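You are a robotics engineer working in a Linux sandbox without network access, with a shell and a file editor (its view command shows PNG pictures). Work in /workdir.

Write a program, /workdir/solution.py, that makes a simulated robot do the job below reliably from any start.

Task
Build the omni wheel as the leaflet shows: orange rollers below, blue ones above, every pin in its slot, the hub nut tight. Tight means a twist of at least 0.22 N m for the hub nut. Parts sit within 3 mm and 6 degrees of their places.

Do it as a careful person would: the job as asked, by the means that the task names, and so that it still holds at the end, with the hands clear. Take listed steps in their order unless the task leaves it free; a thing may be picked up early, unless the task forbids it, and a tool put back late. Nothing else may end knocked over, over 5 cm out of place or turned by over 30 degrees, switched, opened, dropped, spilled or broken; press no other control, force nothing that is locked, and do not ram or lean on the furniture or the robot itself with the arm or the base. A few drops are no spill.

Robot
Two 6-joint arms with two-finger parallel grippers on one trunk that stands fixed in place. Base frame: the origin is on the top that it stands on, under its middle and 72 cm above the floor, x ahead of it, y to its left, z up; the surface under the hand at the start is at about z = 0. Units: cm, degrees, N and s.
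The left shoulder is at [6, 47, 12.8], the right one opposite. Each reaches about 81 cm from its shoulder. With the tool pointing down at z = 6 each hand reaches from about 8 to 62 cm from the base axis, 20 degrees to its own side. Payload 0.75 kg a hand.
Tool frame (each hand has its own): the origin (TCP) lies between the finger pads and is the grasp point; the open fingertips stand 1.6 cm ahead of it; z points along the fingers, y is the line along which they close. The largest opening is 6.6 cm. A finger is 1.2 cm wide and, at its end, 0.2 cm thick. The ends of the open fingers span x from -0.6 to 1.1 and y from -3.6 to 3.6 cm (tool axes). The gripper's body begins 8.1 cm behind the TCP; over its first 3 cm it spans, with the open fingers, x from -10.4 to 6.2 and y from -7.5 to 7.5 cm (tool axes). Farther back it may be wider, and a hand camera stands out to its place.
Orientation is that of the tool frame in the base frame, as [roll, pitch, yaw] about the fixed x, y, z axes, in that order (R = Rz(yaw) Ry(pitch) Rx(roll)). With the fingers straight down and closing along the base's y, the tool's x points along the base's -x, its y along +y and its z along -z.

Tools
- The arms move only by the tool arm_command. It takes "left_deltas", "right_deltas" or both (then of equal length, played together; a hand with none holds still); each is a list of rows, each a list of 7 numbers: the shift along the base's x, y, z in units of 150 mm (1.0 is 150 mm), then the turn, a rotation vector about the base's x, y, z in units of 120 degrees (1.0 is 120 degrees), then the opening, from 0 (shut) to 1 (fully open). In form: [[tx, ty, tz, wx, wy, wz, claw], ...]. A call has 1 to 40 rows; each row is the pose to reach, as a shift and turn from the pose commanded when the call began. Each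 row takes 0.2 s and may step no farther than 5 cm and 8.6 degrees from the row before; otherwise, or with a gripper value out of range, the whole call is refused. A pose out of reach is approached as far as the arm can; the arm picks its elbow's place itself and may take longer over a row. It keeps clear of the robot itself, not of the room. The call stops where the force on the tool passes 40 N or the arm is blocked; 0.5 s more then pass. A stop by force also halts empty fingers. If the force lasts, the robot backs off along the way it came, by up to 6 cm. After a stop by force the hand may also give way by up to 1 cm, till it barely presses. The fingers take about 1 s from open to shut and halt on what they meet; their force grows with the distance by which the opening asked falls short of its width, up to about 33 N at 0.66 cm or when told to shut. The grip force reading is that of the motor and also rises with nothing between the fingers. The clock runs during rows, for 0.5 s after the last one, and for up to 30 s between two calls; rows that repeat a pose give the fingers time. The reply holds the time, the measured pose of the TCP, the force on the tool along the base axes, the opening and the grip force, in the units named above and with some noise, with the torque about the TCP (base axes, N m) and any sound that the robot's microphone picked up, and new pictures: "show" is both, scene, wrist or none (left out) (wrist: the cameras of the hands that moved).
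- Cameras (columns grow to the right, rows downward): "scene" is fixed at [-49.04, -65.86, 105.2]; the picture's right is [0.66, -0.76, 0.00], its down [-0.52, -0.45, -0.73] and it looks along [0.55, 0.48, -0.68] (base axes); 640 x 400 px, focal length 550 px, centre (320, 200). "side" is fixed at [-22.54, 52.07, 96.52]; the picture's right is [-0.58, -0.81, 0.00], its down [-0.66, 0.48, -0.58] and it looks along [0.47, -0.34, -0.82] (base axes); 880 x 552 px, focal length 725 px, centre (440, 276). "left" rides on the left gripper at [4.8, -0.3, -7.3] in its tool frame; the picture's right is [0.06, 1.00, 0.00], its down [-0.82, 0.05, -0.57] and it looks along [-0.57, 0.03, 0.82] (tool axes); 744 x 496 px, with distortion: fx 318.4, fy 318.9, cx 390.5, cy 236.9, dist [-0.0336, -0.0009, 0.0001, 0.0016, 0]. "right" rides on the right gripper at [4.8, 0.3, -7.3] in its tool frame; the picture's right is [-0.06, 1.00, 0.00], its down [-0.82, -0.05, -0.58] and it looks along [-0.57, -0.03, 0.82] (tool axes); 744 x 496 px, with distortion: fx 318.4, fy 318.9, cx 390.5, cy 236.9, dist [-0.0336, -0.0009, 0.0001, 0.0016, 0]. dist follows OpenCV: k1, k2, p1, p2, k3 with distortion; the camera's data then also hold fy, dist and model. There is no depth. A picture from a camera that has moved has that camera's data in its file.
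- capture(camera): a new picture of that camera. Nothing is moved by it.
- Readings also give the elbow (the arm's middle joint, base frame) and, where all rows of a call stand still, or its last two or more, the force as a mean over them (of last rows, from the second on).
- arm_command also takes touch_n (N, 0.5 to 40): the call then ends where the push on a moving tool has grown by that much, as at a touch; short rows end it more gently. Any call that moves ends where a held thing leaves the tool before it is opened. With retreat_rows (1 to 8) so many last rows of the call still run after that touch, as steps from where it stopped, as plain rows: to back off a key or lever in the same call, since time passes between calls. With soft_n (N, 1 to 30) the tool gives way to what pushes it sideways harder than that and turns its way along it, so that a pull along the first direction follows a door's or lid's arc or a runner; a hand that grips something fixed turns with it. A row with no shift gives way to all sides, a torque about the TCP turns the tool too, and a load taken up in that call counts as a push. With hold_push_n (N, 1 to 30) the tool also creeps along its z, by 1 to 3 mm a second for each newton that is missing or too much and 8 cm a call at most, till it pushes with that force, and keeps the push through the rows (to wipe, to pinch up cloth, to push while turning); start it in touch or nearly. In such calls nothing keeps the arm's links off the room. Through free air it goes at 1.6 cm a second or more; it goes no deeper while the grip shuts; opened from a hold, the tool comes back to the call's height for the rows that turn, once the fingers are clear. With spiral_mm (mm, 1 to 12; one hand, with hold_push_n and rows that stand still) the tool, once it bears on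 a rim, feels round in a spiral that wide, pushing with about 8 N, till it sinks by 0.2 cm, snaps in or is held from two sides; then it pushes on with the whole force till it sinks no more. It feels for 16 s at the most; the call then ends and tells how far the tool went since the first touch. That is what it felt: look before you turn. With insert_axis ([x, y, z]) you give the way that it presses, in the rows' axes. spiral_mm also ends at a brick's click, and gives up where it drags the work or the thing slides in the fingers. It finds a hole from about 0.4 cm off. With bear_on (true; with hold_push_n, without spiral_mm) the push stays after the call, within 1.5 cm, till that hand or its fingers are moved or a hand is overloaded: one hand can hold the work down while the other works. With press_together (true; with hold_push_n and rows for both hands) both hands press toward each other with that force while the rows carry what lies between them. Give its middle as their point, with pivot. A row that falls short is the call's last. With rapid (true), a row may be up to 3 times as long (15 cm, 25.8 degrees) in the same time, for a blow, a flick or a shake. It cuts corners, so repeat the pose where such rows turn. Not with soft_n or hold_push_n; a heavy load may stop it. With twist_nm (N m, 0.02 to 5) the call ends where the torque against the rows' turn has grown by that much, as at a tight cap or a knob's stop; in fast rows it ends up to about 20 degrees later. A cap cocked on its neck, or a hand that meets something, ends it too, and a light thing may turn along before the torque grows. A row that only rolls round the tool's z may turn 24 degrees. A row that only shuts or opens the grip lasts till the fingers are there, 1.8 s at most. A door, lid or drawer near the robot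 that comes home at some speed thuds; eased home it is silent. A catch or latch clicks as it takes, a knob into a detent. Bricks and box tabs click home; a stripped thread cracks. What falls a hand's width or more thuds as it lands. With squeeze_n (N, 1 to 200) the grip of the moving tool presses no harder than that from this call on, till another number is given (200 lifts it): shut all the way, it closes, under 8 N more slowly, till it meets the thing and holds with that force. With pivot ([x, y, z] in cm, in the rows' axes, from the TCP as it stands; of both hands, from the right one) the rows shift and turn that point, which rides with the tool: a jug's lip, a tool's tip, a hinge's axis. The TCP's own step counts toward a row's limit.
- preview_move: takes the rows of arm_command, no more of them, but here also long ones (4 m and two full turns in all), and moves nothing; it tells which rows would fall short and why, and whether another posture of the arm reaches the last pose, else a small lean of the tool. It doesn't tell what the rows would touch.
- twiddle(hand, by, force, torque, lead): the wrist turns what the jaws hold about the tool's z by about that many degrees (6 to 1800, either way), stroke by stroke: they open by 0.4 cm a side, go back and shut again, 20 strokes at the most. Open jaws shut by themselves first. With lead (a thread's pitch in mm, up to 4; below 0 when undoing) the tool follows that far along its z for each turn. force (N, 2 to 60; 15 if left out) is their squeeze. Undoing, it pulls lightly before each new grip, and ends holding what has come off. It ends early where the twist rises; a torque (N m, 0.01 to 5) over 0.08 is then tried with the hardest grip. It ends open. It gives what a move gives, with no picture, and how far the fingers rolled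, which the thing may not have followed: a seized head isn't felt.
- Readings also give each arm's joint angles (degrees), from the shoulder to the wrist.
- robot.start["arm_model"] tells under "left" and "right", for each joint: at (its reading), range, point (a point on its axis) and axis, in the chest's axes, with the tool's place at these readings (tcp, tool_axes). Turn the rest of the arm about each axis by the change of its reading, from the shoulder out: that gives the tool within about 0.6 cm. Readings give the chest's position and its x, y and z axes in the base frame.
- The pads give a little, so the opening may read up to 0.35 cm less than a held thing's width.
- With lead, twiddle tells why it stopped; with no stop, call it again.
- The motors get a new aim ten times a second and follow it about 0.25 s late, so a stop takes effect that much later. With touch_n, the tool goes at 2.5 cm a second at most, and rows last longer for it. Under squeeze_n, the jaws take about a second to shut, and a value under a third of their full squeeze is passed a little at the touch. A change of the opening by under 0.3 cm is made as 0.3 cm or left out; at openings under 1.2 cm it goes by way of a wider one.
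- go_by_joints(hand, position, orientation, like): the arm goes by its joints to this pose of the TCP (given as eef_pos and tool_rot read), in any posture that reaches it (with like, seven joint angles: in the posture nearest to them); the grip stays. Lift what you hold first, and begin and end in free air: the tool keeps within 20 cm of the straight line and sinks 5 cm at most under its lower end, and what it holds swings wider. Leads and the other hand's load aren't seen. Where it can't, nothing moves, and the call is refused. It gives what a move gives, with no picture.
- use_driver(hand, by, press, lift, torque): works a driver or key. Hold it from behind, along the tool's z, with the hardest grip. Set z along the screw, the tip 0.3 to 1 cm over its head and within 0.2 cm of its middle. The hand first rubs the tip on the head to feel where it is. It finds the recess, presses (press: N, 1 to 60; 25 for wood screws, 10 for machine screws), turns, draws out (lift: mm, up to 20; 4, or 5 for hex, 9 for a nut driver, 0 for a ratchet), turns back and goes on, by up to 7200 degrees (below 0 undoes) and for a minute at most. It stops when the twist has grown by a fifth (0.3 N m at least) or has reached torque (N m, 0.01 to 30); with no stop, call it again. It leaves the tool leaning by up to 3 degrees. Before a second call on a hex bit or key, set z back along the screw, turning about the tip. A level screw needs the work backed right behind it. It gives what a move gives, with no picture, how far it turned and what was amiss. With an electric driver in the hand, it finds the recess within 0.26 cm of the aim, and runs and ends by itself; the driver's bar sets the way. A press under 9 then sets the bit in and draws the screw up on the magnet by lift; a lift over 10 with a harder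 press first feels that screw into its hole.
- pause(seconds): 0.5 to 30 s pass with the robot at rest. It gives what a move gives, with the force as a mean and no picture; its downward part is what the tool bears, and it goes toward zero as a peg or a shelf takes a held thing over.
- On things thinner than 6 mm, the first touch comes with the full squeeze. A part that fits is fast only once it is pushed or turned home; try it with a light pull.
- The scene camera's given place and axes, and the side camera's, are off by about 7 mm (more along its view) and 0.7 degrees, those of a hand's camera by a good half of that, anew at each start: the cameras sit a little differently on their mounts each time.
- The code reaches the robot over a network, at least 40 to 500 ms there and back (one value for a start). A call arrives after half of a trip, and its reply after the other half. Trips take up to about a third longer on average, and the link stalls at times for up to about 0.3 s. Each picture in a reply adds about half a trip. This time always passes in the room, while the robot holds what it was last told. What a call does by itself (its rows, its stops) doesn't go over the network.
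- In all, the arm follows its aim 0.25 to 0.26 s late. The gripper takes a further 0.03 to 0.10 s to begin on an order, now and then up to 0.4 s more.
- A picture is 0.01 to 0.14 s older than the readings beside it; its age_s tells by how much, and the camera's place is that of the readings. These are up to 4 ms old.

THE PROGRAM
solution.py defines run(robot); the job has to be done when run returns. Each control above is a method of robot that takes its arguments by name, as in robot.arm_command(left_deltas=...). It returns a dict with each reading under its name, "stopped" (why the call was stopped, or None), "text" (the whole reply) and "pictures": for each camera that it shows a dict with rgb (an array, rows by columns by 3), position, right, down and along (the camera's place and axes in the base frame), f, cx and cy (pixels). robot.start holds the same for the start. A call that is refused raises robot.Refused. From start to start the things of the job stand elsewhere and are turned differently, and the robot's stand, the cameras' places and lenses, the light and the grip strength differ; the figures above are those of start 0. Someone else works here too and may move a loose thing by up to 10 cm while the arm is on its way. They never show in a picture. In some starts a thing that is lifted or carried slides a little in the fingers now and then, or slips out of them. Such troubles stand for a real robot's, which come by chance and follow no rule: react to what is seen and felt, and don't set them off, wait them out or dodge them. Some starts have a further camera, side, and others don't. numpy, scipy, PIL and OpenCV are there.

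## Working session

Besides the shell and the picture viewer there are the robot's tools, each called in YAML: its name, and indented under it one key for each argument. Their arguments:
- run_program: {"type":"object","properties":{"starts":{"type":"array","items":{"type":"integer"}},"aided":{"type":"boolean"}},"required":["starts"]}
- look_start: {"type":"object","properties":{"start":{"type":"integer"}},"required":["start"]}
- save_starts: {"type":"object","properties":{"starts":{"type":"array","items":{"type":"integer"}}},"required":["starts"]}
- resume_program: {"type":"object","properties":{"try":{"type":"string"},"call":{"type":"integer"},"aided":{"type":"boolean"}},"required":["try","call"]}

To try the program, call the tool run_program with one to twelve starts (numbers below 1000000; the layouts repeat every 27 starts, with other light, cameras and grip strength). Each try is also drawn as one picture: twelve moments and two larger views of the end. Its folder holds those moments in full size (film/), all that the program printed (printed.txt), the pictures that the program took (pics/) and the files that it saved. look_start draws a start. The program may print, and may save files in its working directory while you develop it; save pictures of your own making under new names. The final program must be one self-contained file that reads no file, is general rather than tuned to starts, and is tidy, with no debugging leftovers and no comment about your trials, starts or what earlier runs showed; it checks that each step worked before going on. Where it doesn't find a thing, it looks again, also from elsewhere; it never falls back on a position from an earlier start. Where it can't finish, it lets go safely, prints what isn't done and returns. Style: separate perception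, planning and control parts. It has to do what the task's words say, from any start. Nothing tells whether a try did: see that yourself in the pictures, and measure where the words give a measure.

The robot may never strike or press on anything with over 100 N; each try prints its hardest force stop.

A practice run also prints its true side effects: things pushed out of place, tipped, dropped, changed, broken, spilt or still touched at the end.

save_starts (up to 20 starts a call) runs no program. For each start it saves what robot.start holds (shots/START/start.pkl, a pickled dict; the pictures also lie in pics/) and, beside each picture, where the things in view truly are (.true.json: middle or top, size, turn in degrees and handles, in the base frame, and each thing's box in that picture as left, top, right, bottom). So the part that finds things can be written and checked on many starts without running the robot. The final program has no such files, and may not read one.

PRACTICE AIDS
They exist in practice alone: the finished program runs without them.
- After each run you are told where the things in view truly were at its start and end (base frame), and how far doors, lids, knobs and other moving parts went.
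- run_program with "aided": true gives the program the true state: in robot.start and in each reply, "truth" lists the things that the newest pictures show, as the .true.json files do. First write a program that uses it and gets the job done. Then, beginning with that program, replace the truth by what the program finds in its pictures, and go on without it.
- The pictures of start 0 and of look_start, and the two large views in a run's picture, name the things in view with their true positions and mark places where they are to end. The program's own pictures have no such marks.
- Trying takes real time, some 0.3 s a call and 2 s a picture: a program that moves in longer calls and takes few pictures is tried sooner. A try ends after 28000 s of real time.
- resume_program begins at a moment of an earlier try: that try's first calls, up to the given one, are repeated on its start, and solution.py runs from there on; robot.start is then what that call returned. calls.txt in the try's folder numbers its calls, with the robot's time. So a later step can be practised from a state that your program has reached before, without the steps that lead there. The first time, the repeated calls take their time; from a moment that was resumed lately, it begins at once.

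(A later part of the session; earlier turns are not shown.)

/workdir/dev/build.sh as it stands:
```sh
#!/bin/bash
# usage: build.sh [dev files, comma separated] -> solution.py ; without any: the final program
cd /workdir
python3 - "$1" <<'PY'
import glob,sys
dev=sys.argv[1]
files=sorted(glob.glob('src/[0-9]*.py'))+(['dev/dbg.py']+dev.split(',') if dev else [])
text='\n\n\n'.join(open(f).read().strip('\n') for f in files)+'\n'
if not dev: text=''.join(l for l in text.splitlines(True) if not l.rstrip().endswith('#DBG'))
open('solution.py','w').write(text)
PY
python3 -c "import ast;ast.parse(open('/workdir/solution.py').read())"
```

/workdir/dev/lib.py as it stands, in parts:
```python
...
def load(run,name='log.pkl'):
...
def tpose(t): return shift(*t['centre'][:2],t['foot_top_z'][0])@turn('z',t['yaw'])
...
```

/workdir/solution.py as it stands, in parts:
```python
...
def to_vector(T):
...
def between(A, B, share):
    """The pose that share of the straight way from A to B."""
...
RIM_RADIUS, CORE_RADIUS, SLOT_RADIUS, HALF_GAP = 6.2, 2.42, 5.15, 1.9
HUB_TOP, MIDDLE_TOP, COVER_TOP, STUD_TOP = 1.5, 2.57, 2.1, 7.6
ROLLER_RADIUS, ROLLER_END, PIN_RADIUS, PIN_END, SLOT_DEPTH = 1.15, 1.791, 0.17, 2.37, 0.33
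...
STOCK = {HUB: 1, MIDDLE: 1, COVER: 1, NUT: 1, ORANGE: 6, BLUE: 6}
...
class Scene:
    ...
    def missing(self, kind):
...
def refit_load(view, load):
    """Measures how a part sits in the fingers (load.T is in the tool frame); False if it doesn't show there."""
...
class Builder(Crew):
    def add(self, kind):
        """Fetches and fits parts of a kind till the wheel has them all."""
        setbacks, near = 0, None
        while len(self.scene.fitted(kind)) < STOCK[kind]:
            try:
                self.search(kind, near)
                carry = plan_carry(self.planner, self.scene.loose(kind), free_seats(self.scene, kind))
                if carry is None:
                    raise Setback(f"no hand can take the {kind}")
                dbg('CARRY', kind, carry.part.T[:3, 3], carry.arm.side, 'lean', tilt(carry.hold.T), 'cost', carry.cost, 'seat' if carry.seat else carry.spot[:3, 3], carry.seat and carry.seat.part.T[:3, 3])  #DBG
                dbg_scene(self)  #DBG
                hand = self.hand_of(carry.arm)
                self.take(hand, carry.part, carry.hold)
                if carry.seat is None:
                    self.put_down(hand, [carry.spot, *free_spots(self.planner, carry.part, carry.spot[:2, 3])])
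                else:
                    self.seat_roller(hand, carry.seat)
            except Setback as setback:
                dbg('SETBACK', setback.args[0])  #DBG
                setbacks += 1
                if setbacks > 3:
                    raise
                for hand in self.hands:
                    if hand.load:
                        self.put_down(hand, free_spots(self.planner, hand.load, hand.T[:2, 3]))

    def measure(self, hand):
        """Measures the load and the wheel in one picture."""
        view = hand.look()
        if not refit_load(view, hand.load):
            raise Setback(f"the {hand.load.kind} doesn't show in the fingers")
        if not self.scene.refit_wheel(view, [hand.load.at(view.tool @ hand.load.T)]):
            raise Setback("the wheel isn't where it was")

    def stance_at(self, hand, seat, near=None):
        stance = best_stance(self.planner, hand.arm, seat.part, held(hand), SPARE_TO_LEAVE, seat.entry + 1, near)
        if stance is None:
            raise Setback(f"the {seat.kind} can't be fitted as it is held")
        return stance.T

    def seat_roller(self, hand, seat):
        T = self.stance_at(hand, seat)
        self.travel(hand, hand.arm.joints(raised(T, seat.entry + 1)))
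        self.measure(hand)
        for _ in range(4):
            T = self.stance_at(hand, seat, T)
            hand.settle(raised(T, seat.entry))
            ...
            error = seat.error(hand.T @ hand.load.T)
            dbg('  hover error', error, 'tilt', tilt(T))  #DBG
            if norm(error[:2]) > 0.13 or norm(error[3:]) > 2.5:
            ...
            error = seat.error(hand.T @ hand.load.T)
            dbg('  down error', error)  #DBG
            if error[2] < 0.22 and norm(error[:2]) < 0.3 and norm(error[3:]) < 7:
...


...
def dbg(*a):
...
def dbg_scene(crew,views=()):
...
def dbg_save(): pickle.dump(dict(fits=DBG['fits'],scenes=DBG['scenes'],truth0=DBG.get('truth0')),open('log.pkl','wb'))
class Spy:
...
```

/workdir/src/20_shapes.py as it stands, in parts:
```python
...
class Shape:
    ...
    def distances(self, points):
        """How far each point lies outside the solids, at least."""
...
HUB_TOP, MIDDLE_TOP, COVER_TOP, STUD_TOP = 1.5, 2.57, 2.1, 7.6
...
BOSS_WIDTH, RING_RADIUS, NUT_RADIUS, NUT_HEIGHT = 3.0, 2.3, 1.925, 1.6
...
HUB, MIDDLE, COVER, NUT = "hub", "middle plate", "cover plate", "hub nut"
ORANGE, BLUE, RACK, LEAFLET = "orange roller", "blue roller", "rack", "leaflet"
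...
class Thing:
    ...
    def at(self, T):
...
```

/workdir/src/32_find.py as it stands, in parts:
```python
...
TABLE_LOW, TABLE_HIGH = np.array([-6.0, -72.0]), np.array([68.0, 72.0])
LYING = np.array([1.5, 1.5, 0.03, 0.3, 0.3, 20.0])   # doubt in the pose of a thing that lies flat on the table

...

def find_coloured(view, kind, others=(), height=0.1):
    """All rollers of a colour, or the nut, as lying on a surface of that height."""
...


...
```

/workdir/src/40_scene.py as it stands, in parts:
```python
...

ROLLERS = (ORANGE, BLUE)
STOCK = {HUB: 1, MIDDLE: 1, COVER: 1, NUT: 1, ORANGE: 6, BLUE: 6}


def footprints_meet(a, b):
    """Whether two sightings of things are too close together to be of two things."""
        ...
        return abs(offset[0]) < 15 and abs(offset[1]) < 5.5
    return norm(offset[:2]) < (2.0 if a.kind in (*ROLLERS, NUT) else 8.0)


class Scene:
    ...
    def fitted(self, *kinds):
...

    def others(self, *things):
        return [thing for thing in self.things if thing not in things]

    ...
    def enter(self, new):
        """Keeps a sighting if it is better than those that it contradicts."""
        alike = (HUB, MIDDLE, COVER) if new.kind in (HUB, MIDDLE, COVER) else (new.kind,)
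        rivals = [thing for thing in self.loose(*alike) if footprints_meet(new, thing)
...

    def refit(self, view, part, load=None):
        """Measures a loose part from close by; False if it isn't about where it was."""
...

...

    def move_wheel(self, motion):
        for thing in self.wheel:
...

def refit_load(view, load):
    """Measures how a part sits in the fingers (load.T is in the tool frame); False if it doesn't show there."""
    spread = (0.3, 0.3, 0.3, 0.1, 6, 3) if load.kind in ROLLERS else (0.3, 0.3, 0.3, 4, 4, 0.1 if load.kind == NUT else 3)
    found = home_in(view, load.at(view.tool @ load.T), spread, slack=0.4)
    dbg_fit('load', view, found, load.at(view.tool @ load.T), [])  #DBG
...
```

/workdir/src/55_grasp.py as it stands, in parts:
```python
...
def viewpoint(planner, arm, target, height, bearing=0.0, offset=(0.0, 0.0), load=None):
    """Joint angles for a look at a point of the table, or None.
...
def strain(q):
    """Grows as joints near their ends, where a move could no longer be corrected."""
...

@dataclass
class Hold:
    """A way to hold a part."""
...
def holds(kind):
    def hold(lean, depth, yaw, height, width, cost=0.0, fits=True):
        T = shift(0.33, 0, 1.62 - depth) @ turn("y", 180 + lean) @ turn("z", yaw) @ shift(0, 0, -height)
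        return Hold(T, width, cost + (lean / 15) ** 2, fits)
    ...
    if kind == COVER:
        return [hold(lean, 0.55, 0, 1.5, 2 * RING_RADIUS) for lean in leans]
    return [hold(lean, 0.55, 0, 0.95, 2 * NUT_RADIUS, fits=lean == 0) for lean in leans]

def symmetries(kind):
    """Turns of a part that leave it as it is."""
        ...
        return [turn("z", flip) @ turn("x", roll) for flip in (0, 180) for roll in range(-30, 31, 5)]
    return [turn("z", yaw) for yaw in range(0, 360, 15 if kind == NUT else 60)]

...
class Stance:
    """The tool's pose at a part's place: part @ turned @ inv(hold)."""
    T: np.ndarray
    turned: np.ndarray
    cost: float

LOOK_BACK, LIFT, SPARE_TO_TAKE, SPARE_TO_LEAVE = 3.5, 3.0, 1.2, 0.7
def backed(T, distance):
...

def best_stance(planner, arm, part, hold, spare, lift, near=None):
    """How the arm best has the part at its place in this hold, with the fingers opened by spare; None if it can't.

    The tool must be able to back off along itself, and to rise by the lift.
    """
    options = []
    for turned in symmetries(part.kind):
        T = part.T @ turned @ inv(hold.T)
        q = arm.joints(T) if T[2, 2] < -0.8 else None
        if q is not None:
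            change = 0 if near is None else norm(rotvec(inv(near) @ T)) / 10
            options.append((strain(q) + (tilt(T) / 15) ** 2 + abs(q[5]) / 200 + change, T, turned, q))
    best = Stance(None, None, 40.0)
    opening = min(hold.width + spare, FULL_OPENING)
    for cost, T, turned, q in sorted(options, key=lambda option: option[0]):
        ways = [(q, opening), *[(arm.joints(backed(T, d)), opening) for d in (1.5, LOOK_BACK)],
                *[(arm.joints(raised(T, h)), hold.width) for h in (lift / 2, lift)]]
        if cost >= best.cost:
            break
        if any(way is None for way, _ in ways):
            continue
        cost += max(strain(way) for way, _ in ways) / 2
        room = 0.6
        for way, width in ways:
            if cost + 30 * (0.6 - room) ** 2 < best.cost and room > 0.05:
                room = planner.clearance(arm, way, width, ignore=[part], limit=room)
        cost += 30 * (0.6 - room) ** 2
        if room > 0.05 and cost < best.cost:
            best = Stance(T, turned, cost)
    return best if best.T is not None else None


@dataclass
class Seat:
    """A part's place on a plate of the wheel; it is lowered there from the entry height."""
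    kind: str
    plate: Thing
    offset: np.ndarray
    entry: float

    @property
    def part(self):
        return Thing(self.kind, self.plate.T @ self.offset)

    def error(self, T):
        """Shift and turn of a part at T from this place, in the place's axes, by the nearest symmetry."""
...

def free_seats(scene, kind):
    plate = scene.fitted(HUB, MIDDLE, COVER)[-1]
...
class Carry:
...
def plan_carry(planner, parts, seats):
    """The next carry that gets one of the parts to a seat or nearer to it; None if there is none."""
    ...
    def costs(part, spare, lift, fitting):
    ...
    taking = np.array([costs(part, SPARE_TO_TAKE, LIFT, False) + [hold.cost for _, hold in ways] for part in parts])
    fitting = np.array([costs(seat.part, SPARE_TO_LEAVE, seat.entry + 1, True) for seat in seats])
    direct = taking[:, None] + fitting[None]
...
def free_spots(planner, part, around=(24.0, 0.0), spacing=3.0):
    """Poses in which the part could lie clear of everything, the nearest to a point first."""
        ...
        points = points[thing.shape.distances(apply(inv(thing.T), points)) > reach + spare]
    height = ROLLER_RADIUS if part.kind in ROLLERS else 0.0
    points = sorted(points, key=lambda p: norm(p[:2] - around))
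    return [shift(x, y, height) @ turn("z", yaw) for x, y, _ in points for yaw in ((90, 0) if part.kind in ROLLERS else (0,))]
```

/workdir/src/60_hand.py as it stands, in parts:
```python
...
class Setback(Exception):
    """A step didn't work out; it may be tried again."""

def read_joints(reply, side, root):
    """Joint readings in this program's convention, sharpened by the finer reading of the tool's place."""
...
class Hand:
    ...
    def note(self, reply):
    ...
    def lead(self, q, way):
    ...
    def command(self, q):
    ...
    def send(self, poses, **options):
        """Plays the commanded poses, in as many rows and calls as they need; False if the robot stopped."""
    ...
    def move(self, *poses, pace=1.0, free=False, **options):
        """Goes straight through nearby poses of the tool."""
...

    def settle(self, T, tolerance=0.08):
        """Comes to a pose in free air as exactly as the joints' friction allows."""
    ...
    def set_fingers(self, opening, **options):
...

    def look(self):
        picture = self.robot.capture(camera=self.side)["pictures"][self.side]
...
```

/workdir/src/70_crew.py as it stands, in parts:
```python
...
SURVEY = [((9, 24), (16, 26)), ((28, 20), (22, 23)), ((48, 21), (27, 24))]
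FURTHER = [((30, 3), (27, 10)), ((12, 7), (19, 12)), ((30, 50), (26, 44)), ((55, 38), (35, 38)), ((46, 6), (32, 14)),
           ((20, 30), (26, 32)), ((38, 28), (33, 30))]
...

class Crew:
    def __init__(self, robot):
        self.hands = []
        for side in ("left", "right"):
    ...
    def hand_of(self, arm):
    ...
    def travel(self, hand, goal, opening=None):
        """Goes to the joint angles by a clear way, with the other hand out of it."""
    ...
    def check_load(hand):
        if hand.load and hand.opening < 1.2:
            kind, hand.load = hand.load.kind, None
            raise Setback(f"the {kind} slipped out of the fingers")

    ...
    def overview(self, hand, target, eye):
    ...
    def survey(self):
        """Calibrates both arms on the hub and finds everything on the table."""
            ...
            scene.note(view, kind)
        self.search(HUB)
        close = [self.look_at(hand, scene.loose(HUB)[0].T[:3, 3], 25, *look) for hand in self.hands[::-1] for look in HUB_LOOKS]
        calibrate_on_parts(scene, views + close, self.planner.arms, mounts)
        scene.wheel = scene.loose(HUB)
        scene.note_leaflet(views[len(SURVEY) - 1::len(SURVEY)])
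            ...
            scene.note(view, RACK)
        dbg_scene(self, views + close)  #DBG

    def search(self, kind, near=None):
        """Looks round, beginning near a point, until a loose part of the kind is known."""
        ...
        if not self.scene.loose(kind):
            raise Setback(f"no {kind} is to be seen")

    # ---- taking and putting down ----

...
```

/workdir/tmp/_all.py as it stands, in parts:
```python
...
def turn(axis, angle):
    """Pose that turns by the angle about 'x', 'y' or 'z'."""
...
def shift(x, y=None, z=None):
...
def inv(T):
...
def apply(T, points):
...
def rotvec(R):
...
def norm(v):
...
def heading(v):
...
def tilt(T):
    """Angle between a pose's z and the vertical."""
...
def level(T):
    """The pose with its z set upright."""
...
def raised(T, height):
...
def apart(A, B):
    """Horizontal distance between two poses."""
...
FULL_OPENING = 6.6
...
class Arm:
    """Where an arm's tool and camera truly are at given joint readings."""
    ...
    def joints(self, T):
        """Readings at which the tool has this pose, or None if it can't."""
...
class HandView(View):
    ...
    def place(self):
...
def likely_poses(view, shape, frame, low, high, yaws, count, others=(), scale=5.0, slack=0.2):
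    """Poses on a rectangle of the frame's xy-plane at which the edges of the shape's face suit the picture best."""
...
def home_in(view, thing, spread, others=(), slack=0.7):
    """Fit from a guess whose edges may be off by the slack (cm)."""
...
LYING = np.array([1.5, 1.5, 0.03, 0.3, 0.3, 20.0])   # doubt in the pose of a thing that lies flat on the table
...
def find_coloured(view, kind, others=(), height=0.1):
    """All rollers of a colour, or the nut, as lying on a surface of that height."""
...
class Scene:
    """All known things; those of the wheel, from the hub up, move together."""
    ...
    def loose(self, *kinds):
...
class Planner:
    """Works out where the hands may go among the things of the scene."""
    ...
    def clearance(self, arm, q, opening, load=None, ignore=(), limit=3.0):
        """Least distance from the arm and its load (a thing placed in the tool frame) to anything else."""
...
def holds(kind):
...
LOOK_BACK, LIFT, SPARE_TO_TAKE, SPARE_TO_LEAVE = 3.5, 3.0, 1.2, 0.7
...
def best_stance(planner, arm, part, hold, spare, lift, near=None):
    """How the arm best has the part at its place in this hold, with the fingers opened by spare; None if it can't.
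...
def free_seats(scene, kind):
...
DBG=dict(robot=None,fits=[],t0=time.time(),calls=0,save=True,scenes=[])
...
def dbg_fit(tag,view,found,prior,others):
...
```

```bash
cd /workdir && cat > dev/syn.py <<'E'
from lib import *
FURN=pickle.load(open('/workdir/tmp/furn.pkl','rb'))
def truth_of(n):
    out={}
    for f in glob.glob(f'/workdir/shots/{n}/pics/*.true.json'):
        d=json.load(open(f))
        for t in (d if isinstance(d,list) else d['things']): out[(t['name'],*t['centre'])]=t
    return list(out.values())
def synth(n,rollers=True):
    furn,sh=FURN[n]; sc=Scene(); sc.things=[Thing(k,T) for k,T in furn if k==LEAFLET]
    for k,T in furn:
        if k==RACK and 28<T[0,3]<36: sc.things.append(Thing(k,level(shift(0,0,-T[2,3])@T)))
    for t in truth_of(n):
        kind={'wheel hub':HUB,'roller':ORANGE}.get(t['name'],t['name'])
        if kind==ORANGE:
            if rollers: sc.things.append(Thing(kind,shift(*t['centre'])@turn('z',t['yaw'])))
        else: sc.things.append(Thing(kind,tpose(t)))
    sc.wheel=sc.loose(HUB)
    arms=[Arm(s,p,shift(4.8,0,-7.3)) for s,p in zip(('left','right'),sh)]
    return sc,Planner(arms,sc)
E
cat > dev/t33.py <<'E'
from syn import *
def cost(pl,seat):
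    c=[[s.cost+h.cost for h in holds(seat.kind) if h.fits and (s:=best_stance(pl,a,seat.part,h,SPARE_TO_LEAVE,seat.entry+0.5))] for a in pl.arms]
    return [min(x,default=99) for x in c]
def fit_in(sc,seat): p=seat.part; sc.things.append(p); sc.wheel.append(p)
for n in range(27):
    sc,pl=synth(n,False); hub=sc.wheel[0]; row=f'{n:2d} hub {hub.T[:2,3].round()} '
    for kind in (ORANGE,MIDDLE,BLUE,COVER,NUT):
        S=free_seats(sc,kind); C=np.array([cost(pl,s) for s in S])
        row+=' | '+(' '.join('%2.0f'%c for c in sorted(C.min(1))[-3:]) if len(S)>1 else '%2.0f/%2.0f'%tuple(C[0]))
        for s in S: fit_in(sc,s)
    print(row)
E
time python3 dev/t33.py
```

```text
 0 hub [30.  8.]  |  1  1  1 |  0/ 3 |  1  1  1 |  0/ 3 |  1/99
 1 hub [19. -1.]  |  2  2  9 |  0/ 0 |  1  1  3 |  0/ 0 |  1/ 1
 2 hub [32. -2.]  |  1  1  3 |  1/ 0 |  1  1  1 |  1/ 0 |  3/ 1
 3 hub [17.  7.]  |  2  3  9 |  0/ 1 |  1  1  3 |  0/ 0 |  1/ 2
 4 hub [19. -2.]  |  2  3  6 |  0/ 0 |  1  1  3 |  0/ 0 |  1/ 1
 5 hub [32. 10.]  |  1  1  1 |  0/ 4 |  1  1  1 |  0/ 5 |  1/99
 6 hub [30.  9.]  |  1  1  1 |  0/ 3 |  1  1  1 |  0/ 4 |  1/99
 7 hub [26.  1.]  |  1  1  1 |  0/ 0 |  1  1  1 |  0/ 0 |  1/ 1
 8 hub [20.  2.]  |  2  2  5 |  0/ 0 |  1  1  2 |  0/ 0 |  1/ 1
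 9 hub [19.  9.]  |  2  2  2 |  0/ 1 |  1  1  2 |  0/ 1 |  1/ 5
10 hub [33. 10.]  |  1  1  1 |  0/ 6 |  1  1  1 |  0/ 6 |  1/99
11 hub [31.  0.]  |  1  1  1 |  0/ 0 |  1  1  3 |  0/ 0 |  1/ 1
12 hub [41. -4.]  |  3  3 99 |  4/ 1 |  1  3  6 |  3/ 0 | 99/ 2
13 hub [ 31. -12.]  |  1  1  1 |  7/ 0 |  1  1  1 |  7/ 0 | 99/ 1
14 hub [32. -6.]  |  1  1  1 |  2/ 0 |  1  1  1 |  2/ 0 | 99/ 1
15 hub [ 33. -10.]  |  1  1  1 |  6/ 0 |  1  1  1 |  5/ 0 | 99/ 1
16 hub [39. -3.]  |  1  1  6 |  3/ 1 |  1  3  3 |  3/ 0 | 99/ 2
17 hub [ 32. -10.]  |  1  1  1 |  4/ 0 |  1  1  1 |  5/ 0 | 99/ 1
18 hub [31. -3.]  |  1  1  1 |  1/ 0 |  1  1  1 |  1/ 0 |  2/ 1
19 hub [30. -0.]  |  1  1  1 |  0/ 0 |  1  1  3 |  0/ 0 |  1/ 1
20 hub [28. 11.]  |  1  1  1 |  0/ 4 |  1  1  1 |  0/ 3 |  1/99
21 hub [32. -5.]  |  1  1  2 |  1/ 0 |  1  1  1 |  1/ 0 | 99/ 1
22 hub [34.  7.]  |  1  1  1 |  0/ 3 |  1  1  3 |  0/ 3 |  1/99
23 hub [30.  1.]  |  1  1  1 |  0/ 0 |  1  1  2 |  0/ 0 |  1/ 1
24 hub [40. 14.]  |  1  3  4 |  0/99 |  1  2  2 |  0/99 |  1/99
25 hub [33. 10.]  |  1  1  1 |  0/ 6 |  1  1  1 |  0/ 7 |  1/99
26 hub [37. -1.]  |  1  1  3 |  1/ 1 |  1  1  3 |  1/ 1 |  4/ 2
real	1m7.654s
user	1m7.710s
sys	0m0.076s
```

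```bash
cd /workdir && python3 - <<'E'
def sub(path,old,new,count=1):
    s=open(path).read(); assert old in s,(path,old); open(path,'w').write(s.replace(old,new,count))

# ---- scene ----
s=open('src/40_scene.py').read()
a=s.index('    def refit(self'); b=s.index('    def move_wheel')
s=s[:a]+'''    def refit(self, view, part):
        """Measures a part from close by; False if it isn't about where it was."""
        others = self.others(part)
        near = [thing for thing in others if thing.shape.distances(apply(inv(thing.T), part.T[None, :3, 3]))[0] < 2]
        for rack in (thing for thing in near if thing.kind == RACK):
            found = home_in(view, rack, (0.3, 0.3, 0.1, 0.3, 0.3, 1.5), self.others(rack), 0.3)
            rack.T = found.T if found.support > 0.4 and found.count > 60 else rack.T
        if part.kind not in SMALL:
            guesses, spread = [part], (0.8, 0.8, 0.5, 5, 5, 10)
        elif any(thing.kind == RACK or thing in self.wheel for thing in near):
            guesses, spread = [part], (0.8, 0.8, 0.3, *np.where(round_about(part.kind), 0.1, 10))
        else:
            guesses, spread = [part, *find_coloured(view, part.kind, others)], LYING
        fits = [home_in(view, guess, spread, others, 0.5) for guess in guesses if apart(guess.T, part.T) < 3]
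        best = max(fits, key=merit)
        dbg_fit('refit', view, best, part, others)  #DBG
        if best.support < 0.45 or best.count < 50:
            return False
        part.T = best.T
        return True

    def refit_wheel(self, view, held=(), least=100):
        """Measures the wheel by its uppermost plate, of which so many edge samples have to show; False if it isn't there."""
        top = self.top
        found = home_in(view, top, (0.5, 0.5, 0.2, 1, 1, 4), [*self.others(top), *held], 0.4)
        dbg_fit('wheel', view, found, top, [*self.others(top), *held])  #DBG
        if found.support < 0.45 or found.count < least:
            return False
        self.move_wheel(found.T @ inv(top.T))
        return True

    def refind_wheel(self, view, held=()):
        """Finds the wheel after it has been moved; False if the view doesn't show it."""
        top, others = self.top, [*self.loose(LEAFLET), *held]
        frame = shift(0, 0, top.T[2, 3])
        fits = []
        for _, T in likely_poses(view, top.shape, frame, top.T[:2, 3] - 20, top.T[:2, 3] + 20, np.arange(0, 60, 4), 5, others):
            T = T @ turn("z", -60 * round(heading((inv(top.T) @ T)[:3, 0]) / 60))
            riders = [thing.at(T @ inv(top.T) @ thing.T) for thing in self.wheel if thing is not top]
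            fits.append(home_in(view, top.at(T), (1, 1, 0.2, 1, 1, 5), others + riders))
        best = max(fits, key=merit, default=None)
        if best is None or best.support < 0.5 or best.count < 200:
            return False
        dbg_fit('refind', view, best, top, others)  #DBG
        self.move_wheel(best.T @ inv(top.T))
        return True

'''+s[b:]
s=s.replace('ROLLERS = (ORANGE, BLUE)\n','ROLLERS, PLATES, SMALL = (ORANGE, BLUE), (HUB, MIDDLE, COVER), (ORANGE, BLUE, NUT)\n')
s=s.replace('(*ROLLERS, NUT)','SMALL').replace('*ROLLERS, NUT','*SMALL').replace('(HUB, MIDDLE, COVER) if new.kind in (HUB, MIDDLE, COVER)','PLATES if new.kind in PLATES')
s=s.replace('''    def others(self''','''    @property
    def top(self):
        return self.fitted(*PLATES)[-1]

    def others(self''')
s=s.replace('''def footprints_meet''','''def round_about(kind):
    """About which of its axes a part looks the same however it is turned."""
    return kind in ROLLERS, False, kind == NUT


def footprints_meet''')
s=s.replace('''    spread = (0.3, 0.3, 0.3, 0.1, 6, 3) if load.kind in ROLLERS else (0.3, 0.3, 0.3, 4, 4, 0.1 if load.kind == NUT else 3)
''','''    spread = (0.3, 0.3, 0.3, *np.where(round_about(load.kind), 0.1, 4))
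''')
open('src/40_scene.py','w').write(s)

# ---- grasp ----
p='src/55_grasp.py'
sub(p,'''        return [hold(lean, 0.55, 0, 1.5, 2 * RING_RADIUS) for lean in leans]
    return [hold(lean, 0.55, 0, 0.95, 2 * NUT_RADIUS, fits=lean == 0) for lean in leans]''','''        return [hold(lean, 0.55, 0, 1.78 + abs(lean) / 150, 2 * RING_RADIUS) for lean in leans]
    if kind == HUB:
        return [hold(lean, 0.7, 0, STUD_TOP - 0.6, 1.0) for lean in leans]
    return [hold(lean, 0.6, 0, 0.95, 2 * NUT_RADIUS, fits=lean == 0, x=0.33 if lean else 0.0) for lean in leans]''')
sub(p,'''cost=0.0, fits=True):
        T = shift(0.33, 0,''','''cost=0.0, fits=True, x=0.33):
        T = shift(x, 0,''')
sub(p,'15 if kind == NUT else 60','60 if kind == MIDDLE else 15')
s=open(p).read()
a=s.index('def best_stance'); b=s.index('@dataclass\nclass Seat')
s=s[:a]+'''def best_stance(planner, arm, part, hold, spare, lift, near=None):
    """How the arm best has the part at its place in this hold, with the fingers opened by spare; None if it can't.

    The tool must be able to back off along itself, and to rise by the lift. A stance near a given one
    is preferred, and may then graze things.
    """
    options = []
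    for turned in symmetries(part.kind):
        T = part.T @ turned @ inv(hold.T)
        q = arm.joints(T) if T[2, 2] < -0.8 else None
        if q is not None:
            change = 0 if near is None else norm(rotvec(inv(near) @ T)) / 5
            options.append((strain(q) + (tilt(T) / 15) ** 2 + abs(q[5]) / 200 + change, T, q))
    best, least = Stance(None, 40.0), 0.1 if near is None else -0.25
    opening = min(hold.width + spare, FULL_OPENING)
    for cost, T, q in sorted(options, key=lambda option: option[0]):
        ways = [(q, opening), *[(arm.joints(backed(T, d)), opening) for d in (1.5, LOOK_BACK)],
                *[(arm.joints(raised(T, h)), hold.width) for h in (lift / 2, lift)]]
        if cost >= best.cost:
            break
        if any(way is None for way, _ in ways):
            continue
        cost += max(strain(way) for way, _ in ways) / 2
        room = 0.6
        for way, width in ways:
            if cost + 30 * (0.6 - room) ** 2 < best.cost and room > least:
                room = planner.clearance(arm, way, width, ignore=[part], limit=room)
        cost += 30 * (0.6 - room) ** 2
        if room > least and cost < best.cost:
            best = Stance(T, cost)
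    return best if best.T is not None else None


'''+s[b:]
s=s.replace('''    """The tool's pose at a part's place: part @ turned @ inv(hold)."""
    T: np.ndarray
    turned: np.ndarray
''','''    """The tool's pose at a part's place."""
    T: np.ndarray
''')
open(p,'w').write(s)
E
sed -n 40,70p src/55_grasp.py
```

```text
    width: float
    cost: float
    fits: bool        # whether the part can go into the wheel from this hold


def holds(kind):
    def hold(lean, depth, yaw, height, width, cost=0.0, fits=True, x=0.33):
        T = shift(x, 0, 1.62 - depth) @ turn("y", 180 + lean) @ turn("z", yaw) @ shift(0, 0, -height)
        return Hold(T, width, cost + (lean / 15) ** 2, fits)

    leans = (0, 10, -10, 19, -19, 27, -27)
    if kind in ROLLERS:
        return ([hold(lean, 0.55, 0, 0, 2 * ROLLER_RADIUS) for lean in leans]
                + [hold(lean, 0.5, 90, 0, 2 * PIN_END, 6, False) for lean in leans])
    if kind == MIDDLE:
        return [hold(lean, 0.55, 90, 3.55, BOSS_WIDTH) for lean in leans]
    if kind == COVER:
        return [hold(lean, 0.55, 0, 1.78 + abs(lean) / 150, 2 * RING_RADIUS) for lean in leans]
    if kind == HUB:
        return [hold(lean, 0.7, 0, STUD_TOP - 0.6, 1.0) for lean in leans]
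    return [hold(lean, 0.6, 0, 0.95, 2 * NUT_RADIUS, fits=lean == 0, x=0.33 if lean else 0.0) for lean in leans]


def symmetries(kind):
    """Turns of a part that leave it as it is."""
    if kind in ROLLERS:
        return [turn("z", flip) @ turn("x", roll) for flip in (0, 180) for roll in range(-30, 31, 5)]
    return [turn("z", yaw) for yaw in range(0, 360, 60 if kind == MIDDLE else 15)]


@dataclass
```

```bash
cd /workdir && python3 - <<'E'
def sub(path,old,new,count=1):
    s=open(path).read(); assert old in s,(path,old); open(path,'w').write(s.replace(old,new,count))
p='src/55_grasp.py'
sub(p,'60 if kind == MIDDLE else 15','15 if kind == NUT else 60')
sub(p,'''    """A part's place on a plate of the wheel; it is lowered there from the entry height."""
    kind: str
    plate: Thing
    offset: np.ndarray
    entry: float
''','''    """A part's place on a plate of the wheel."""
    kind: str
    plate: Thing
    offset: np.ndarray

    @property
    def entry(self):
        """Height from which the part is lowered."""
        return {MIDDLE: 6.7, COVER: 4.1, NUT: 2.0}.get(self.kind, 1.65)
''')
s=open(p).read()
a=s.index('def free_seats'); b=s.index('@dataclass\nclass Carry')
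s=s[:a]+'''def seats(plate, kind):
    if kind in ROLLERS:
        phase, top = (0, HUB_TOP) if kind == ORANGE else (30, MIDDLE_TOP)
        return [Seat(kind, plate, turn("z", phase + 60 * k) @ shift(SLOT_RADIUS, 0, top - SLOT_DEPTH) @ turn("z", 90))
                for k in range(6)]
    return [Seat(kind, plate, shift(0, 0, {MIDDLE: HUB_TOP, COVER: MIDDLE_TOP, NUT: COVER_TOP}[kind]))]


def free_seats(scene, kind):
    return [seat for seat in seats(scene.top, kind) if all(apart(seat.part.T, thing.T) > 2 for thing in scene.fitted(kind))]


'''+s[b:]
s=s.replace('costs(seat.part, SPARE_TO_LEAVE, seat.entry + 1, True)','costs(seat.part, SPARE_TO_LEAVE, seat.entry + 0.5, True)')
s=s.replace('''    height = ROLLER_RADIUS if part.kind in ROLLERS else 0.0
''','''    height = SURFACE + (ROLLER_RADIUS if part.kind in ROLLERS else 0.0)
''')
open(p,'w').write(s)
sub('src/32_find.py','LYING = np','SURFACE = 0.1   # between the bare table and the mat\nLYING = np')
sub('src/32_find.py','others=(), height=0.1)','others=(), height=SURFACE)')
sub('src/60_hand.py','''    def look(self):''','''    def relax(self, opening=None):
        """Takes the push out of the arm where it stands, and sets the fingers meanwhile."""
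        self.claw = self.claw if opening is None else min(opening / FULL_OPENING, 1.0)
        self.send([self.command(self.q + self.lead(self.q, 0.3 * self.way))] * 3)

    def look(self):''')
sub('src/60_hand.py','''    def settle(self''','''    def glide(self, T, pace=1.0, **options):
        """Goes to a pose along a straight line."""
        start, n = self.T, math.ceil(norm(T[:3, 3] - self.T[:3, 3]) / 2.5)
        return self.move(*[between(start, T, k / n) for k in range(1, n + 1)], pace=pace, **options)

    def settle(self''')

s=open('src/70_crew.py').read()
a=s.index('    # ---- taking and putting down')
s=s[:a]+'''    def find_wheel(self, hand):
        """Looks at the wheel from above, wherever it has got to."""
        for height, bearing, offset in WHEEL_LOOKS:
            q = viewpoint(self.planner, hand.arm, self.scene.top.T[:3, 3], height, bearing, offset, hand.load)
            if q is not None:
                self.travel(hand, q)
                view = hand.look()
                load = [hand.load.at(view.tool @ hand.load.T)] if hand.load else []
                if self.scene.refit_wheel(view, load, 200) or self.scene.refind_wheel(view, load):
                    return view
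        raise Setback("the wheel isn't to be seen")

    # ---- taking and putting down ----

    def reach_for(self, hand, part, hold):
        """Looks at a part from close by and puts the open fingers round it; returns the tool pose that was aimed at."""
        def stance(near=None):
            found = best_stance(self.planner, hand.arm, part, hold, SPARE_TO_TAKE, LIFT, near)
            if found is None:
                raise Setback(f"the {part.kind} can't be taken as planned")
            return found.T

        T = stance()
        for _ in range(4):
            self.travel(hand, hand.arm.joints(backed(T, LOOK_BACK)), hold.width + SPARE_TO_TAKE)
            view = hand.look()
            if not (self.scene.refit_wheel(view) if part in self.scene.wheel else self.scene.refit(view, part)):
                raise Missing(f"the {part.kind} isn't where it was", part)
            before, T = T, stance(T)
            if norm(T[:3, 3] - before[:3, 3]) < 1.2 and norm(rotvec(inv(before) @ T)) < 12:
                break
        hand.settle(backed(T, 2.2), 0.15)
        hand.move(T, pace=0.7)
        dbg('  at grip', to_vector(inv(T) @ hand.T), 'tilt', tilt(T))  #DBG
        return T

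    def grip(self, hand, part, hold):
        T = self.reach_for(hand, part, hold)
        if norm(hand.T[:3, 3] - T[:3, 3]) < 0.45:
            hand.set_fingers(0)
        dbg('  gripped', hand.opening, hand.reply[hand.side + '_grasp_force'])  #DBG
        if not -0.45 < hand.opening - hold.width < 0.25:
            self.let_go(hand, hold.width + SPARE_TO_TAKE)
            raise Setback(f"the fingers didn't get hold of the {part.kind}")
        in_tool = inv(hand.T) @ T @ hold.T
        in_tool[1, 3] = 0.0
        return in_tool

    def take(self, hand, part, hold):
        hand.load = part.at(self.grip(hand, part, hold))
        self.scene.things.remove(part)
        hand.glide(raised(hand.T, LIFT), 1.5)
        self.check_load(hand)

    def let_go(self, hand, opening):
        """Opens the fingers and backs off along them."""
        hand.relax(opening)
        T, hand.load = hand.T, None
        hand.move(*[backed(T, d) for d in (1.5, 2.5, LOOK_BACK) if hand.arm.joints(backed(T, d)) is not None], pace=1.5)

    def put_down(self, hand, spots):
        """Lays the load on the table, on the first of the spots that the hand can get to."""
        refit_load(hand.look(), hand.load)
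        for spot in spots:
            part = hand.load.at(spot)
            stance = best_stance(self.planner, hand.arm, part, held(hand), SPARE_TO_TAKE, LIFT)
            if stance and stance.cost < 12:
                self.travel(hand, hand.arm.joints(raised(stance.T, LIFT)))
                hand.glide(raised(stance.T, -0.4), 0.7)
                self.let_go(hand, hand.opening + SPARE_TO_TAKE)
                self.scene.things.append(part)
                return
        raise Setback("there is no room to put a part down")


def held(hand):
    return Hold(hand.load.T, hand.opening + 0.1, 0.0, True)
'''
s=s.replace('''

class Crew:''','''WHEEL_LOOKS = [(22, 0, (5, 0)), (28, -60, (8, 6)), (34, 50, (10, -4))]


class Crew:''')
s=s.replace('''            kind, hand.load = hand.load.kind, None
            raise Setback(f"the {kind} slipped out of the fingers")''','''            part, hand.load = hand.load.at(hand.T), None
            raise Missing(f"the {part.kind} slipped out of the fingers", part)''')
a=s.index('    def search(self'); b=s.index('    def find_wheel')
s=s[:a]+'''    def search(self, kind, near=None, looks=None):
        """Looks round, beginning near a point, until no part of the kind is missing or the looks are used up."""
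        spots = [(hand, *spot) for spots in (FURTHER, SURVEY) for hand in self.hands for spot in spots if not hand.load]
        if near is not None:
            spots.sort(key=lambda spot: norm(np.multiply(spot[1], (1, np.sign(spot[0].arm.shoulder[1]))) - near[:2]))
        for spot in spots[:looks]:
            if self.scene.missing(kind) <= 0:
                return
            view = self.overview(*spot)
            dbg('  search', kind, spot[0].side, spot[1])  #DBG
            for other in STOCK:
                if other == kind or other in SMALL:
                    self.scene.note(view, other)

'''+s[b:]
s=s.replace('''        self.search(HUB)
''','''        self.search(HUB)
        if self.scene.missing(HUB):
            raise Setback("the hub isn't to be seen")
''')
s=s.replace('''        dbg_scene(self, views + close)  #DBG''','''        for kind in STOCK:
            self.search(kind)
        dbg_scene(self, views + close)  #DBG''')
open('src/70_crew.py','w').write(s)
sub('src/60_hand.py','''def read_joints''','''class Missing(Setback):
    """A part isn't where it should be."""

    def __init__(self, text, part):
        super().__init__(text)
        self.part = part


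def read_joints''')
E
cat > src/80_build.py <<'E'
# ============================================================================
# Control, part 3: building the wheel
# ============================================================================

ORDER = (ORANGE, MIDDLE, BLUE, COVER, NUT)
PRESS = 0.7   # the soft arm is aimed this far beyond a seat, to push with a few newtons
GATES = {MIDDLE: (3.2, 0.0), COVER: (0.9, 0.0)}   # heights by which a plate has passed where it could catch


class Builder(Crew):
    def build(self, order=ORDER):
        setbacks = 0
        while kinds := [kind for kind in order if len(self.scene.fitted(kind)) < STOCK[kind]]:
            dbg_scene(self)  #DBG
            try:
                self.add(kinds[0])
            except Setback as setback:
                dbg('SETBACK', setback.args[0])  #DBG
                setbacks += 1
                if setbacks > 6:
                    raise
                self.recover(setback)

    def recover(self, setback):
        for hand in self.hands:
            if hand.load:
                self.put_down(hand, free_spots(self.planner, hand.load, hand.T[:2, 3]))
        if isinstance(setback, Missing):
            if setback.part in self.scene.wheel:
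                self.find_wheel(self.nearer_hand())
            else:
                self.scene.things = self.scene.others(setback.part)
                self.search(setback.part.kind, setback.part.T[:3, 3], 3)

    def nearer_hand(self):
        return min(self.hands, key=lambda hand: norm(hand.arm.shoulder - self.scene.top.T[:3, 3]))

    def add(self, kind):
        """Carries a part of the kind to the wheel, or a stage of the way."""
        if not self.scene.loose(kind):
            self.search(kind)
        if not self.scene.loose(kind):
            raise Setback(f"no {kind} is to be seen")
        carry = plan_carry(self.planner, self.scene.loose(kind), free_seats(self.scene, kind))
        if carry is None:
            raise Setback(f"no hand can take the {kind}")
        dbg('CARRY', kind, carry.part.T[:3, 3], carry.arm.side, 'lean', tilt(carry.hold.T), 'cost', carry.cost, 'seat' if carry.seat else carry.spot[:3, 3], carry.seat and carry.seat.part.T[:3, 3])  #DBG
        hand = self.hand_of(carry.arm)
        if carry.seat and kind in PLATES and not self.rollers_lie_right(hand):
            raise Setback("a roller has left its slots")
        self.take(hand, carry.part, carry.hold)
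        if carry.seat is None:
            self.put_down(hand, [carry.spot, *free_spots(self.planner, carry.part, carry.spot[:2, 3])])
        else:
            self.fit(hand, carry.seat)

    # ---- checking ----

    def lies_right(self, view, part, seat):
        """Measures a part at its seat, and enters it as fitted or as loose."""
        scene = self.scene
        seen = scene.refit(view, part)
        error = seat.error(part.T)
        dbg('  RESULT', seen, error)  #DBG
        if seat.kind in ROLLERS:
            right = seen and abs(error[1]) + 0.037 * abs(error[5]) < 0.3 and error[2] < 0.6
        else:
            right = seen and error[2] < 0.25 and norm(error[3:5]) < 2 and abs(error[5]) < 6
        scene.wheel = [thing for thing in scene.wheel if thing is not part]
        if right:
            if seat.kind in PLATES:
                scene.move_wheel(shift(part.T[:3, 3] - seat.part.T[:3, 3]))
            part.T = seat.part.T
            scene.wheel.append(part)
        elif not seen:
            scene.things.remove(part)
        return right

    def rollers_lie_right(self, hand):
        view = self.find_wheel(hand)
        kind = ORANGE if self.scene.top.kind == HUB else BLUE
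        places = seats(self.scene.top, kind)
        return all([self.lies_right(view, roller, min(places, key=lambda seat: apart(seat.part.T, roller.T)))
                    for roller in self.scene.fitted(kind)])

    # ---- fitting ----

    def measure(self, hand, least=100):
        """Measures the load and the wheel in one picture; False if the wheel doesn't show where it was."""
        view = hand.look()
        self.check_load(hand)
        if not refit_load(view, hand.load):
            raise Setback(f"the {hand.load.kind} doesn't show in the fingers")
        return self.scene.refit_wheel(view, [hand.load.at(view.tool @ hand.load.T)], least)

    def stance_at(self, hand, seat, near=None):
        stance = best_stance(self.planner, hand.arm, seat.part, held(hand), SPARE_TO_LEAVE, seat.entry + 0.5, near)
        if stance is None:
            raise Setback(f"the {seat.kind} can't be fitted as it is held")
        return stance.T

    def size_up(self, hand, seat):
        """Brings the load to where the camera sees the wheel past it; returns the tool's pose for the seat."""
        for _ in range(3):
            T = self.stance_at(hand, seat, hand.T)
            if seat.kind in PLATES:
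                places = [shift(side * T[:3, 1] * (1, 1, 0)) @ raised(T, seat.entry + 1) for side in (14, -14, 11, -11)]
                places.sort(key=lambda place: norm(place[:3, 3] - hand.arm.shoulder))
            else:
                places = [raised(T, height) for height in (7, 5, 3.5, seat.entry + 0.5)]
            goals = [q for place in places if (q := hand.arm.joints(place)) is not None and strain(q) < 8]
            self.travel(hand, next((q for q in goals if self.planner.clearance(hand.arm, q, hand.opening, hand.load) > 0.3), None))
            if self.measure(hand):
                return self.stance_at(hand, seat, T)
            self.find_wheel(hand)
        raise Setback("the wheel doesn't show")

    def fit(self, hand, seat):
        T = self.size_up(hand, seat)
        if seat.kind in PLATES:
            self.travel(hand, hand.arm.joints(raised(T, seat.entry + 0.5)))
        for _ in range(3):
            T = self.hover(hand, seat, T)
            if self.lower(hand, seat, T):
                break
            hand.glide(raised(hand.T, seat.entry - seat.error(hand.T @ hand.load.T)[2]))
        else:
            raise Setback(f"the {seat.kind} doesn't go into its place")
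        part = seat.part
        self.let_go(hand, hand.opening + 0.1 + SPARE_TO_LEAVE)
        self.scene.things.append(part)
        view = hand.look()
        if seat.kind in ROLLERS:
            self.scene.refit_wheel(view)
        if not self.lies_right(view, part, seat):
            raise Setback(f"the {seat.kind} doesn't lie right")

    def hover(self, hand, seat, T):
        """Holds the load exactly over its seat; returns the tool's pose for the seat."""
        for _ in range(4):
            hand.settle(raised(T, seat.entry))
            self.measure(hand, 1000 if seat.kind == MIDDLE else 100)
            T = self.stance_at(hand, seat, T)
            error = seat.error(hand.T @ hand.load.T)
            dbg('  hover error', error, 'tilt', tilt(T))  #DBG
            if norm(error[:2]) < 0.14 and norm(error[3:]) < 2.5:
                break
        return T

    def lower(self, hand, seat, T):
        """Presses the load gently home, swaying it where it catches; False if it stays too high."""
        for gate in GATES.get(seat.kind, (0.0,)):
            aim = raised(T, gate - PRESS)
            for sway in (0, 0.15, 0.3):
                if sway:
                    hand.move(*swaying(aim, (aim @ hand.load.T)[:3, 3], sway), pace=0.7)
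                else:
                    hand.glide(aim, 0.6)
                error = seat.error(hand.T @ hand.load.T)
                dbg('  gate', gate, sway, error)  #DBG
                if error[2] < gate + 0.22:
                    break
            if error[2] > gate + 0.5:
                return False
        self.measure(hand, 1000 if seat.kind in PLATES else 100)
        error = seat.error(hand.T @ hand.load.T)
        dbg('  down error', error)  #DBG
        return error[2] < 0.5 and (seat.kind in PLATES or abs(error[1]) + 0.037 * abs(error[5]) < 0.25)


def swaying(T, middle, size):
    """Poses round a pose, shifted sideways by the size and turned a little about the upright through a point."""
    return [shift(middle + (x * size, y * size, 0)) @ turn("z", 12 * size * twist) @ shift(-middle) @ T
            for x, y, twist in ((1, 0, 1), (0, 1, -1), (-1, 0, 1), (0, -1, -1), (0, 0, 0))]
E
cat > dev/x_roll.py <<'E'
def run(robot):
    robot=Spy(robot)
    try:
        crew=Builder(robot); crew.survey(); crew.build(ORDER[:4]); dbg_scene(crew)
        dbg('real',time.time()-DBG['t0'])
    except Setback as e: print('GAVE UP',e)
    finally: dbg_save(); print('\n'*1500,end='')
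E
dev/build.sh dev/x_roll.py; python3 -m pyflakes solution.py 2>&1 | head
```

```text
python3.13: No module named pyflakes
```

run_program:
  starts: [7,23]

```text
start 7: the program ran to its end; ended at 487 s after 234 calls; force stops 0; side effects: none; picture: runs/014_start7/film.png
truly, at the start (base frame, cm): wheel hub middle [25.8, 1.0, 4.0], turned 10.0 degrees; middle plate middle [35.6, 45.6, 2.2], turned 111.0 degrees; cover plate middle [28.0, -40.4, 1.1], turned 167.0 degrees; roller middle [39.9, 29.5, 1.1], turned 41.0 degrees; roller middle [5.0, 9.9, 1.1], turned 108.0 degrees; roller middle [22.5, 35.9, 1.1], turned -18.0 degrees; roller middle [28.4, 30.7, 1.3], turned -88.0 degrees; roller middle [7.0, 20.6, 1.1], turned -120.0 degrees; roller middle [40.2, 16.0, 1.1], turned 169.0 degrees; roller middle [11.7, -2.4, 1.1], turned 91.0 degrees; roller middle [5.8, -11.7, 1.1], turned -70.0 degrees; roller middle [40.0, 8.8, 1.1], turned 1.0 degrees; roller middle [41.1, -18.9, 1.1], turned 146.0 degrees; roller middle [30.0, -26.6, 1.5], turned 1.0 degrees; roller middle [40.5, -5.2, 1.1], turned -43.0 degrees; hub nut middle [43.5, -33.8, 0.8], turned -97.0 degrees
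truly, at the end (base frame, cm): wheel hub middle [26.2, 0.0, 4.0], turned 6.0 degrees; middle plate middle [26.1, 0.0, 3.9], turned 127.0 degrees; cover plate middle [28.0, -40.4, 1.1], turned 167.0 degrees; roller middle [28.2, 4.8, 1.5], turned -23.0 degrees; roller middle [29.3, -4.2, 1.5], turned 36.0 degrees; roller middle [24.1, -4.7, 1.5], turned -23.0 degrees; roller middle [31.2, 0.6, 1.5], turned -83.0 degrees; roller middle [23.1, 4.1, 1.5], turned -143.0 degrees; roller middle [21.1, -0.6, 1.5], turned 97.0 degrees; roller middle [11.7, -2.4, 1.1], turned 91.0 degrees; roller middle [5.8, -11.7, 1.1], turned -70.0 degrees; roller middle [41.4, 14.8, 1.1], turned -89.0 degrees; roller middle [41.1, -18.9, 1.1], turned 146.0 degrees; roller middle [30.0, -26.6, 1.5], turned 1.0 degrees; roller middle [38.1, -24.0, 1.1], turned -91.0 degrees; hub nut middle [43.5, -33.8, 0.8], turned -97.0 degrees
25 -2.19  0.41]
[225 470]    #94 wheel middle sup 0.28 n 774 moved [ 0.04 -0.12  0.36 -0.48 -0.6  -1.4 ]
[225 470]    #95 refind middle sup 0.67 n 669 moved [-0.06 -0.18 -0.22 -0.93 -0.69  1.49]
[227 474]    #96 load blue r sup 0.72 n 114 moved [-0.03 -0.    0.02 -0.    1.07 -0.39]
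[227 474]    #97 wheel middle sup 0.27 n 793 moved [-0.09 -0.18  0.34 -0.01 -0.02 -1.95]
[229 478]    #98 wheel middle sup 0.27 n 717 moved [-0.19 -0.04  0.18 -0.53 -1.26 -1.22]
[229 478]    #99 refind middle sup 0.69 n 636 moved [ 0.   -0.   -0.   -0.12 -0.1   0.  ]
[229 478] SETBACK the blue roller can't be fitted as it is held
[230 478]    #100 load blue r sup 0.75 n 115 moved [ 0.03 -0.01 -0.05  0.   -1.33  1.52]
[234 487] SETBACK no hand can take the blue roller
[234 487] SETBACK no hand can take the blue roller
[234 487] SETBACK no hand can take the blue roller
[234 487] SETBACK no hand can take the blue roller
[234 487] SETBACK no hand can take the blue roller
GAVE UP no hand can take the blue roller

start 23: the program ran to its end; ended at 729 s after 310 calls; force stops 0; side effects: omni blue5 is still touched; picture: runs/014_start23/film.png
truly, at the start (base frame, cm): wheel hub middle [30.1, 1.4, 4.0], turned -92.0 degrees; middle plate middle [24.3, 39.9, 2.2], turned 63.0 degrees; cover plate middle [33.5, -44.6, 1.1], turned -98.0 degrees; roller middle [47.4, -1.2, 1.1], turned -34.0 degrees; roller middle [14.7, 15.7, 1.1], turned 144.0 degrees; roller middle [45.7, -6.4, 1.1], turned 174.0 degrees; roller middle [43.2, 6.3, 1.1], turned -58.0 degrees; roller middle [44.7, 17.3, 1.1], turned 88.0 degrees; roller middle [45.5, 26.4, 1.1], turned -79.0 degrees; roller middle [13.6, -2.6, 1.1], turned 138.0 degrees; roller middle [17.6, -35.1, 1.1], turned -150.0 degrees; roller middle [45.3, -26.8, 1.1], turned -166.0 degrees; roller middle [10.9, -18.5, 1.1], turned 6.0 degrees; roller middle [32.2, -8.8, 1.3], turned 154.0 degrees; roller middle [18.3, -20.2, 1.1], turned -67.0 degrees; hub nut middle [57.5, -24.4, 0.8], turned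 110.0 degrees
truly, at the end (base frame, cm): wheel hub middle [30.9, 0.5, 4.0], turned -94.0 degrees; middle plate middle [31.0, 0.5, 3.9], turned 85.0 degrees; cover plate middle [33.5, -44.6, 1.1], turned -98.0 degrees; roller middle [30.5, -4.6, 1.5], turned -5.0 degrees; roller middle [26.3, -1.7, 1.5], turned 115.0 degrees; roller middle [35.1, -2.5, 1.5], turned 55.0 degrees; roller middle [26.7, 3.4, 1.5], turned -125.0 degrees; roller middle [31.4, 5.6, 1.5], turned 175.0 degrees; roller middle [35.6, 2.6, 1.5], turned -64.0 degrees; roller middle [13.6, -2.6, 1.1], turned 138.0 degrees; roller middle [17.6, -35.1, 1.1], turned -150.0 degrees; roller middle [45.3, -26.8, 1.1], turned -166.0 degrees; roller middle [17.0, 2.9, 1.1], turned 92.0 degrees; roller middle [32.2, -8.8, 1.3], turned 154.0 degrees; roller middle [35.1, 3.6, 5.3], turned 89.0 degrees; hub nut middle [57.5, -24.4, 0.8], turned 110.0 degrees
 [32.14 -6.17  7.86]
[297 700]    #116 refit blue r sup 0.75 n 150 moved [ 0.04  0.   -0.1   0.    0.02  0.12]
[300 707]   at grip [-0.03 -0.01 -0.07  0.    0.06 -0.09] tilt 19.01
[301 708]   gripped 2.16 24.8
[304 714]    #117 load blue r sup 0.89 n 115 moved [ 0.02 -0.01 -0.09  0.   -1.02  0.54]
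[304 714]    #118 wheel middle sup 0.00 n 0 moved [-1.38 -2.16  9.84 -0.77 -0.38  2.08]
[306 720]    #119 wheel middle sup 0.16 n 482 moved [ 0.09  0.19 -0.41  0.37 -0.72  0.08]
[306 720]    #120 refind middle sup 0.78 n 703 moved [ 0.01  0.04  0.19 -0.24 -0.08 -0.04]
[306 720] SETBACK the blue roller can't be fitted as it is held
[307 720]    #121 load blue r sup 0.85 n 112 moved [-0.04 -0.    0.06  0.    2.2   0.16]
[308 726]   go right 1 True [34.74  2.39  6.42] miss [-0.26  0.07  1.16] None
[309 728]   go right 1 True [34.83  2.49  6.38] miss [-0.17  0.16  1.12] None
[310 729]   go right 1 True [34.93  2.72  6.22] miss [-0.07  0.4   0.97] None
GAVE UP the arm didn't get where it was sent
```

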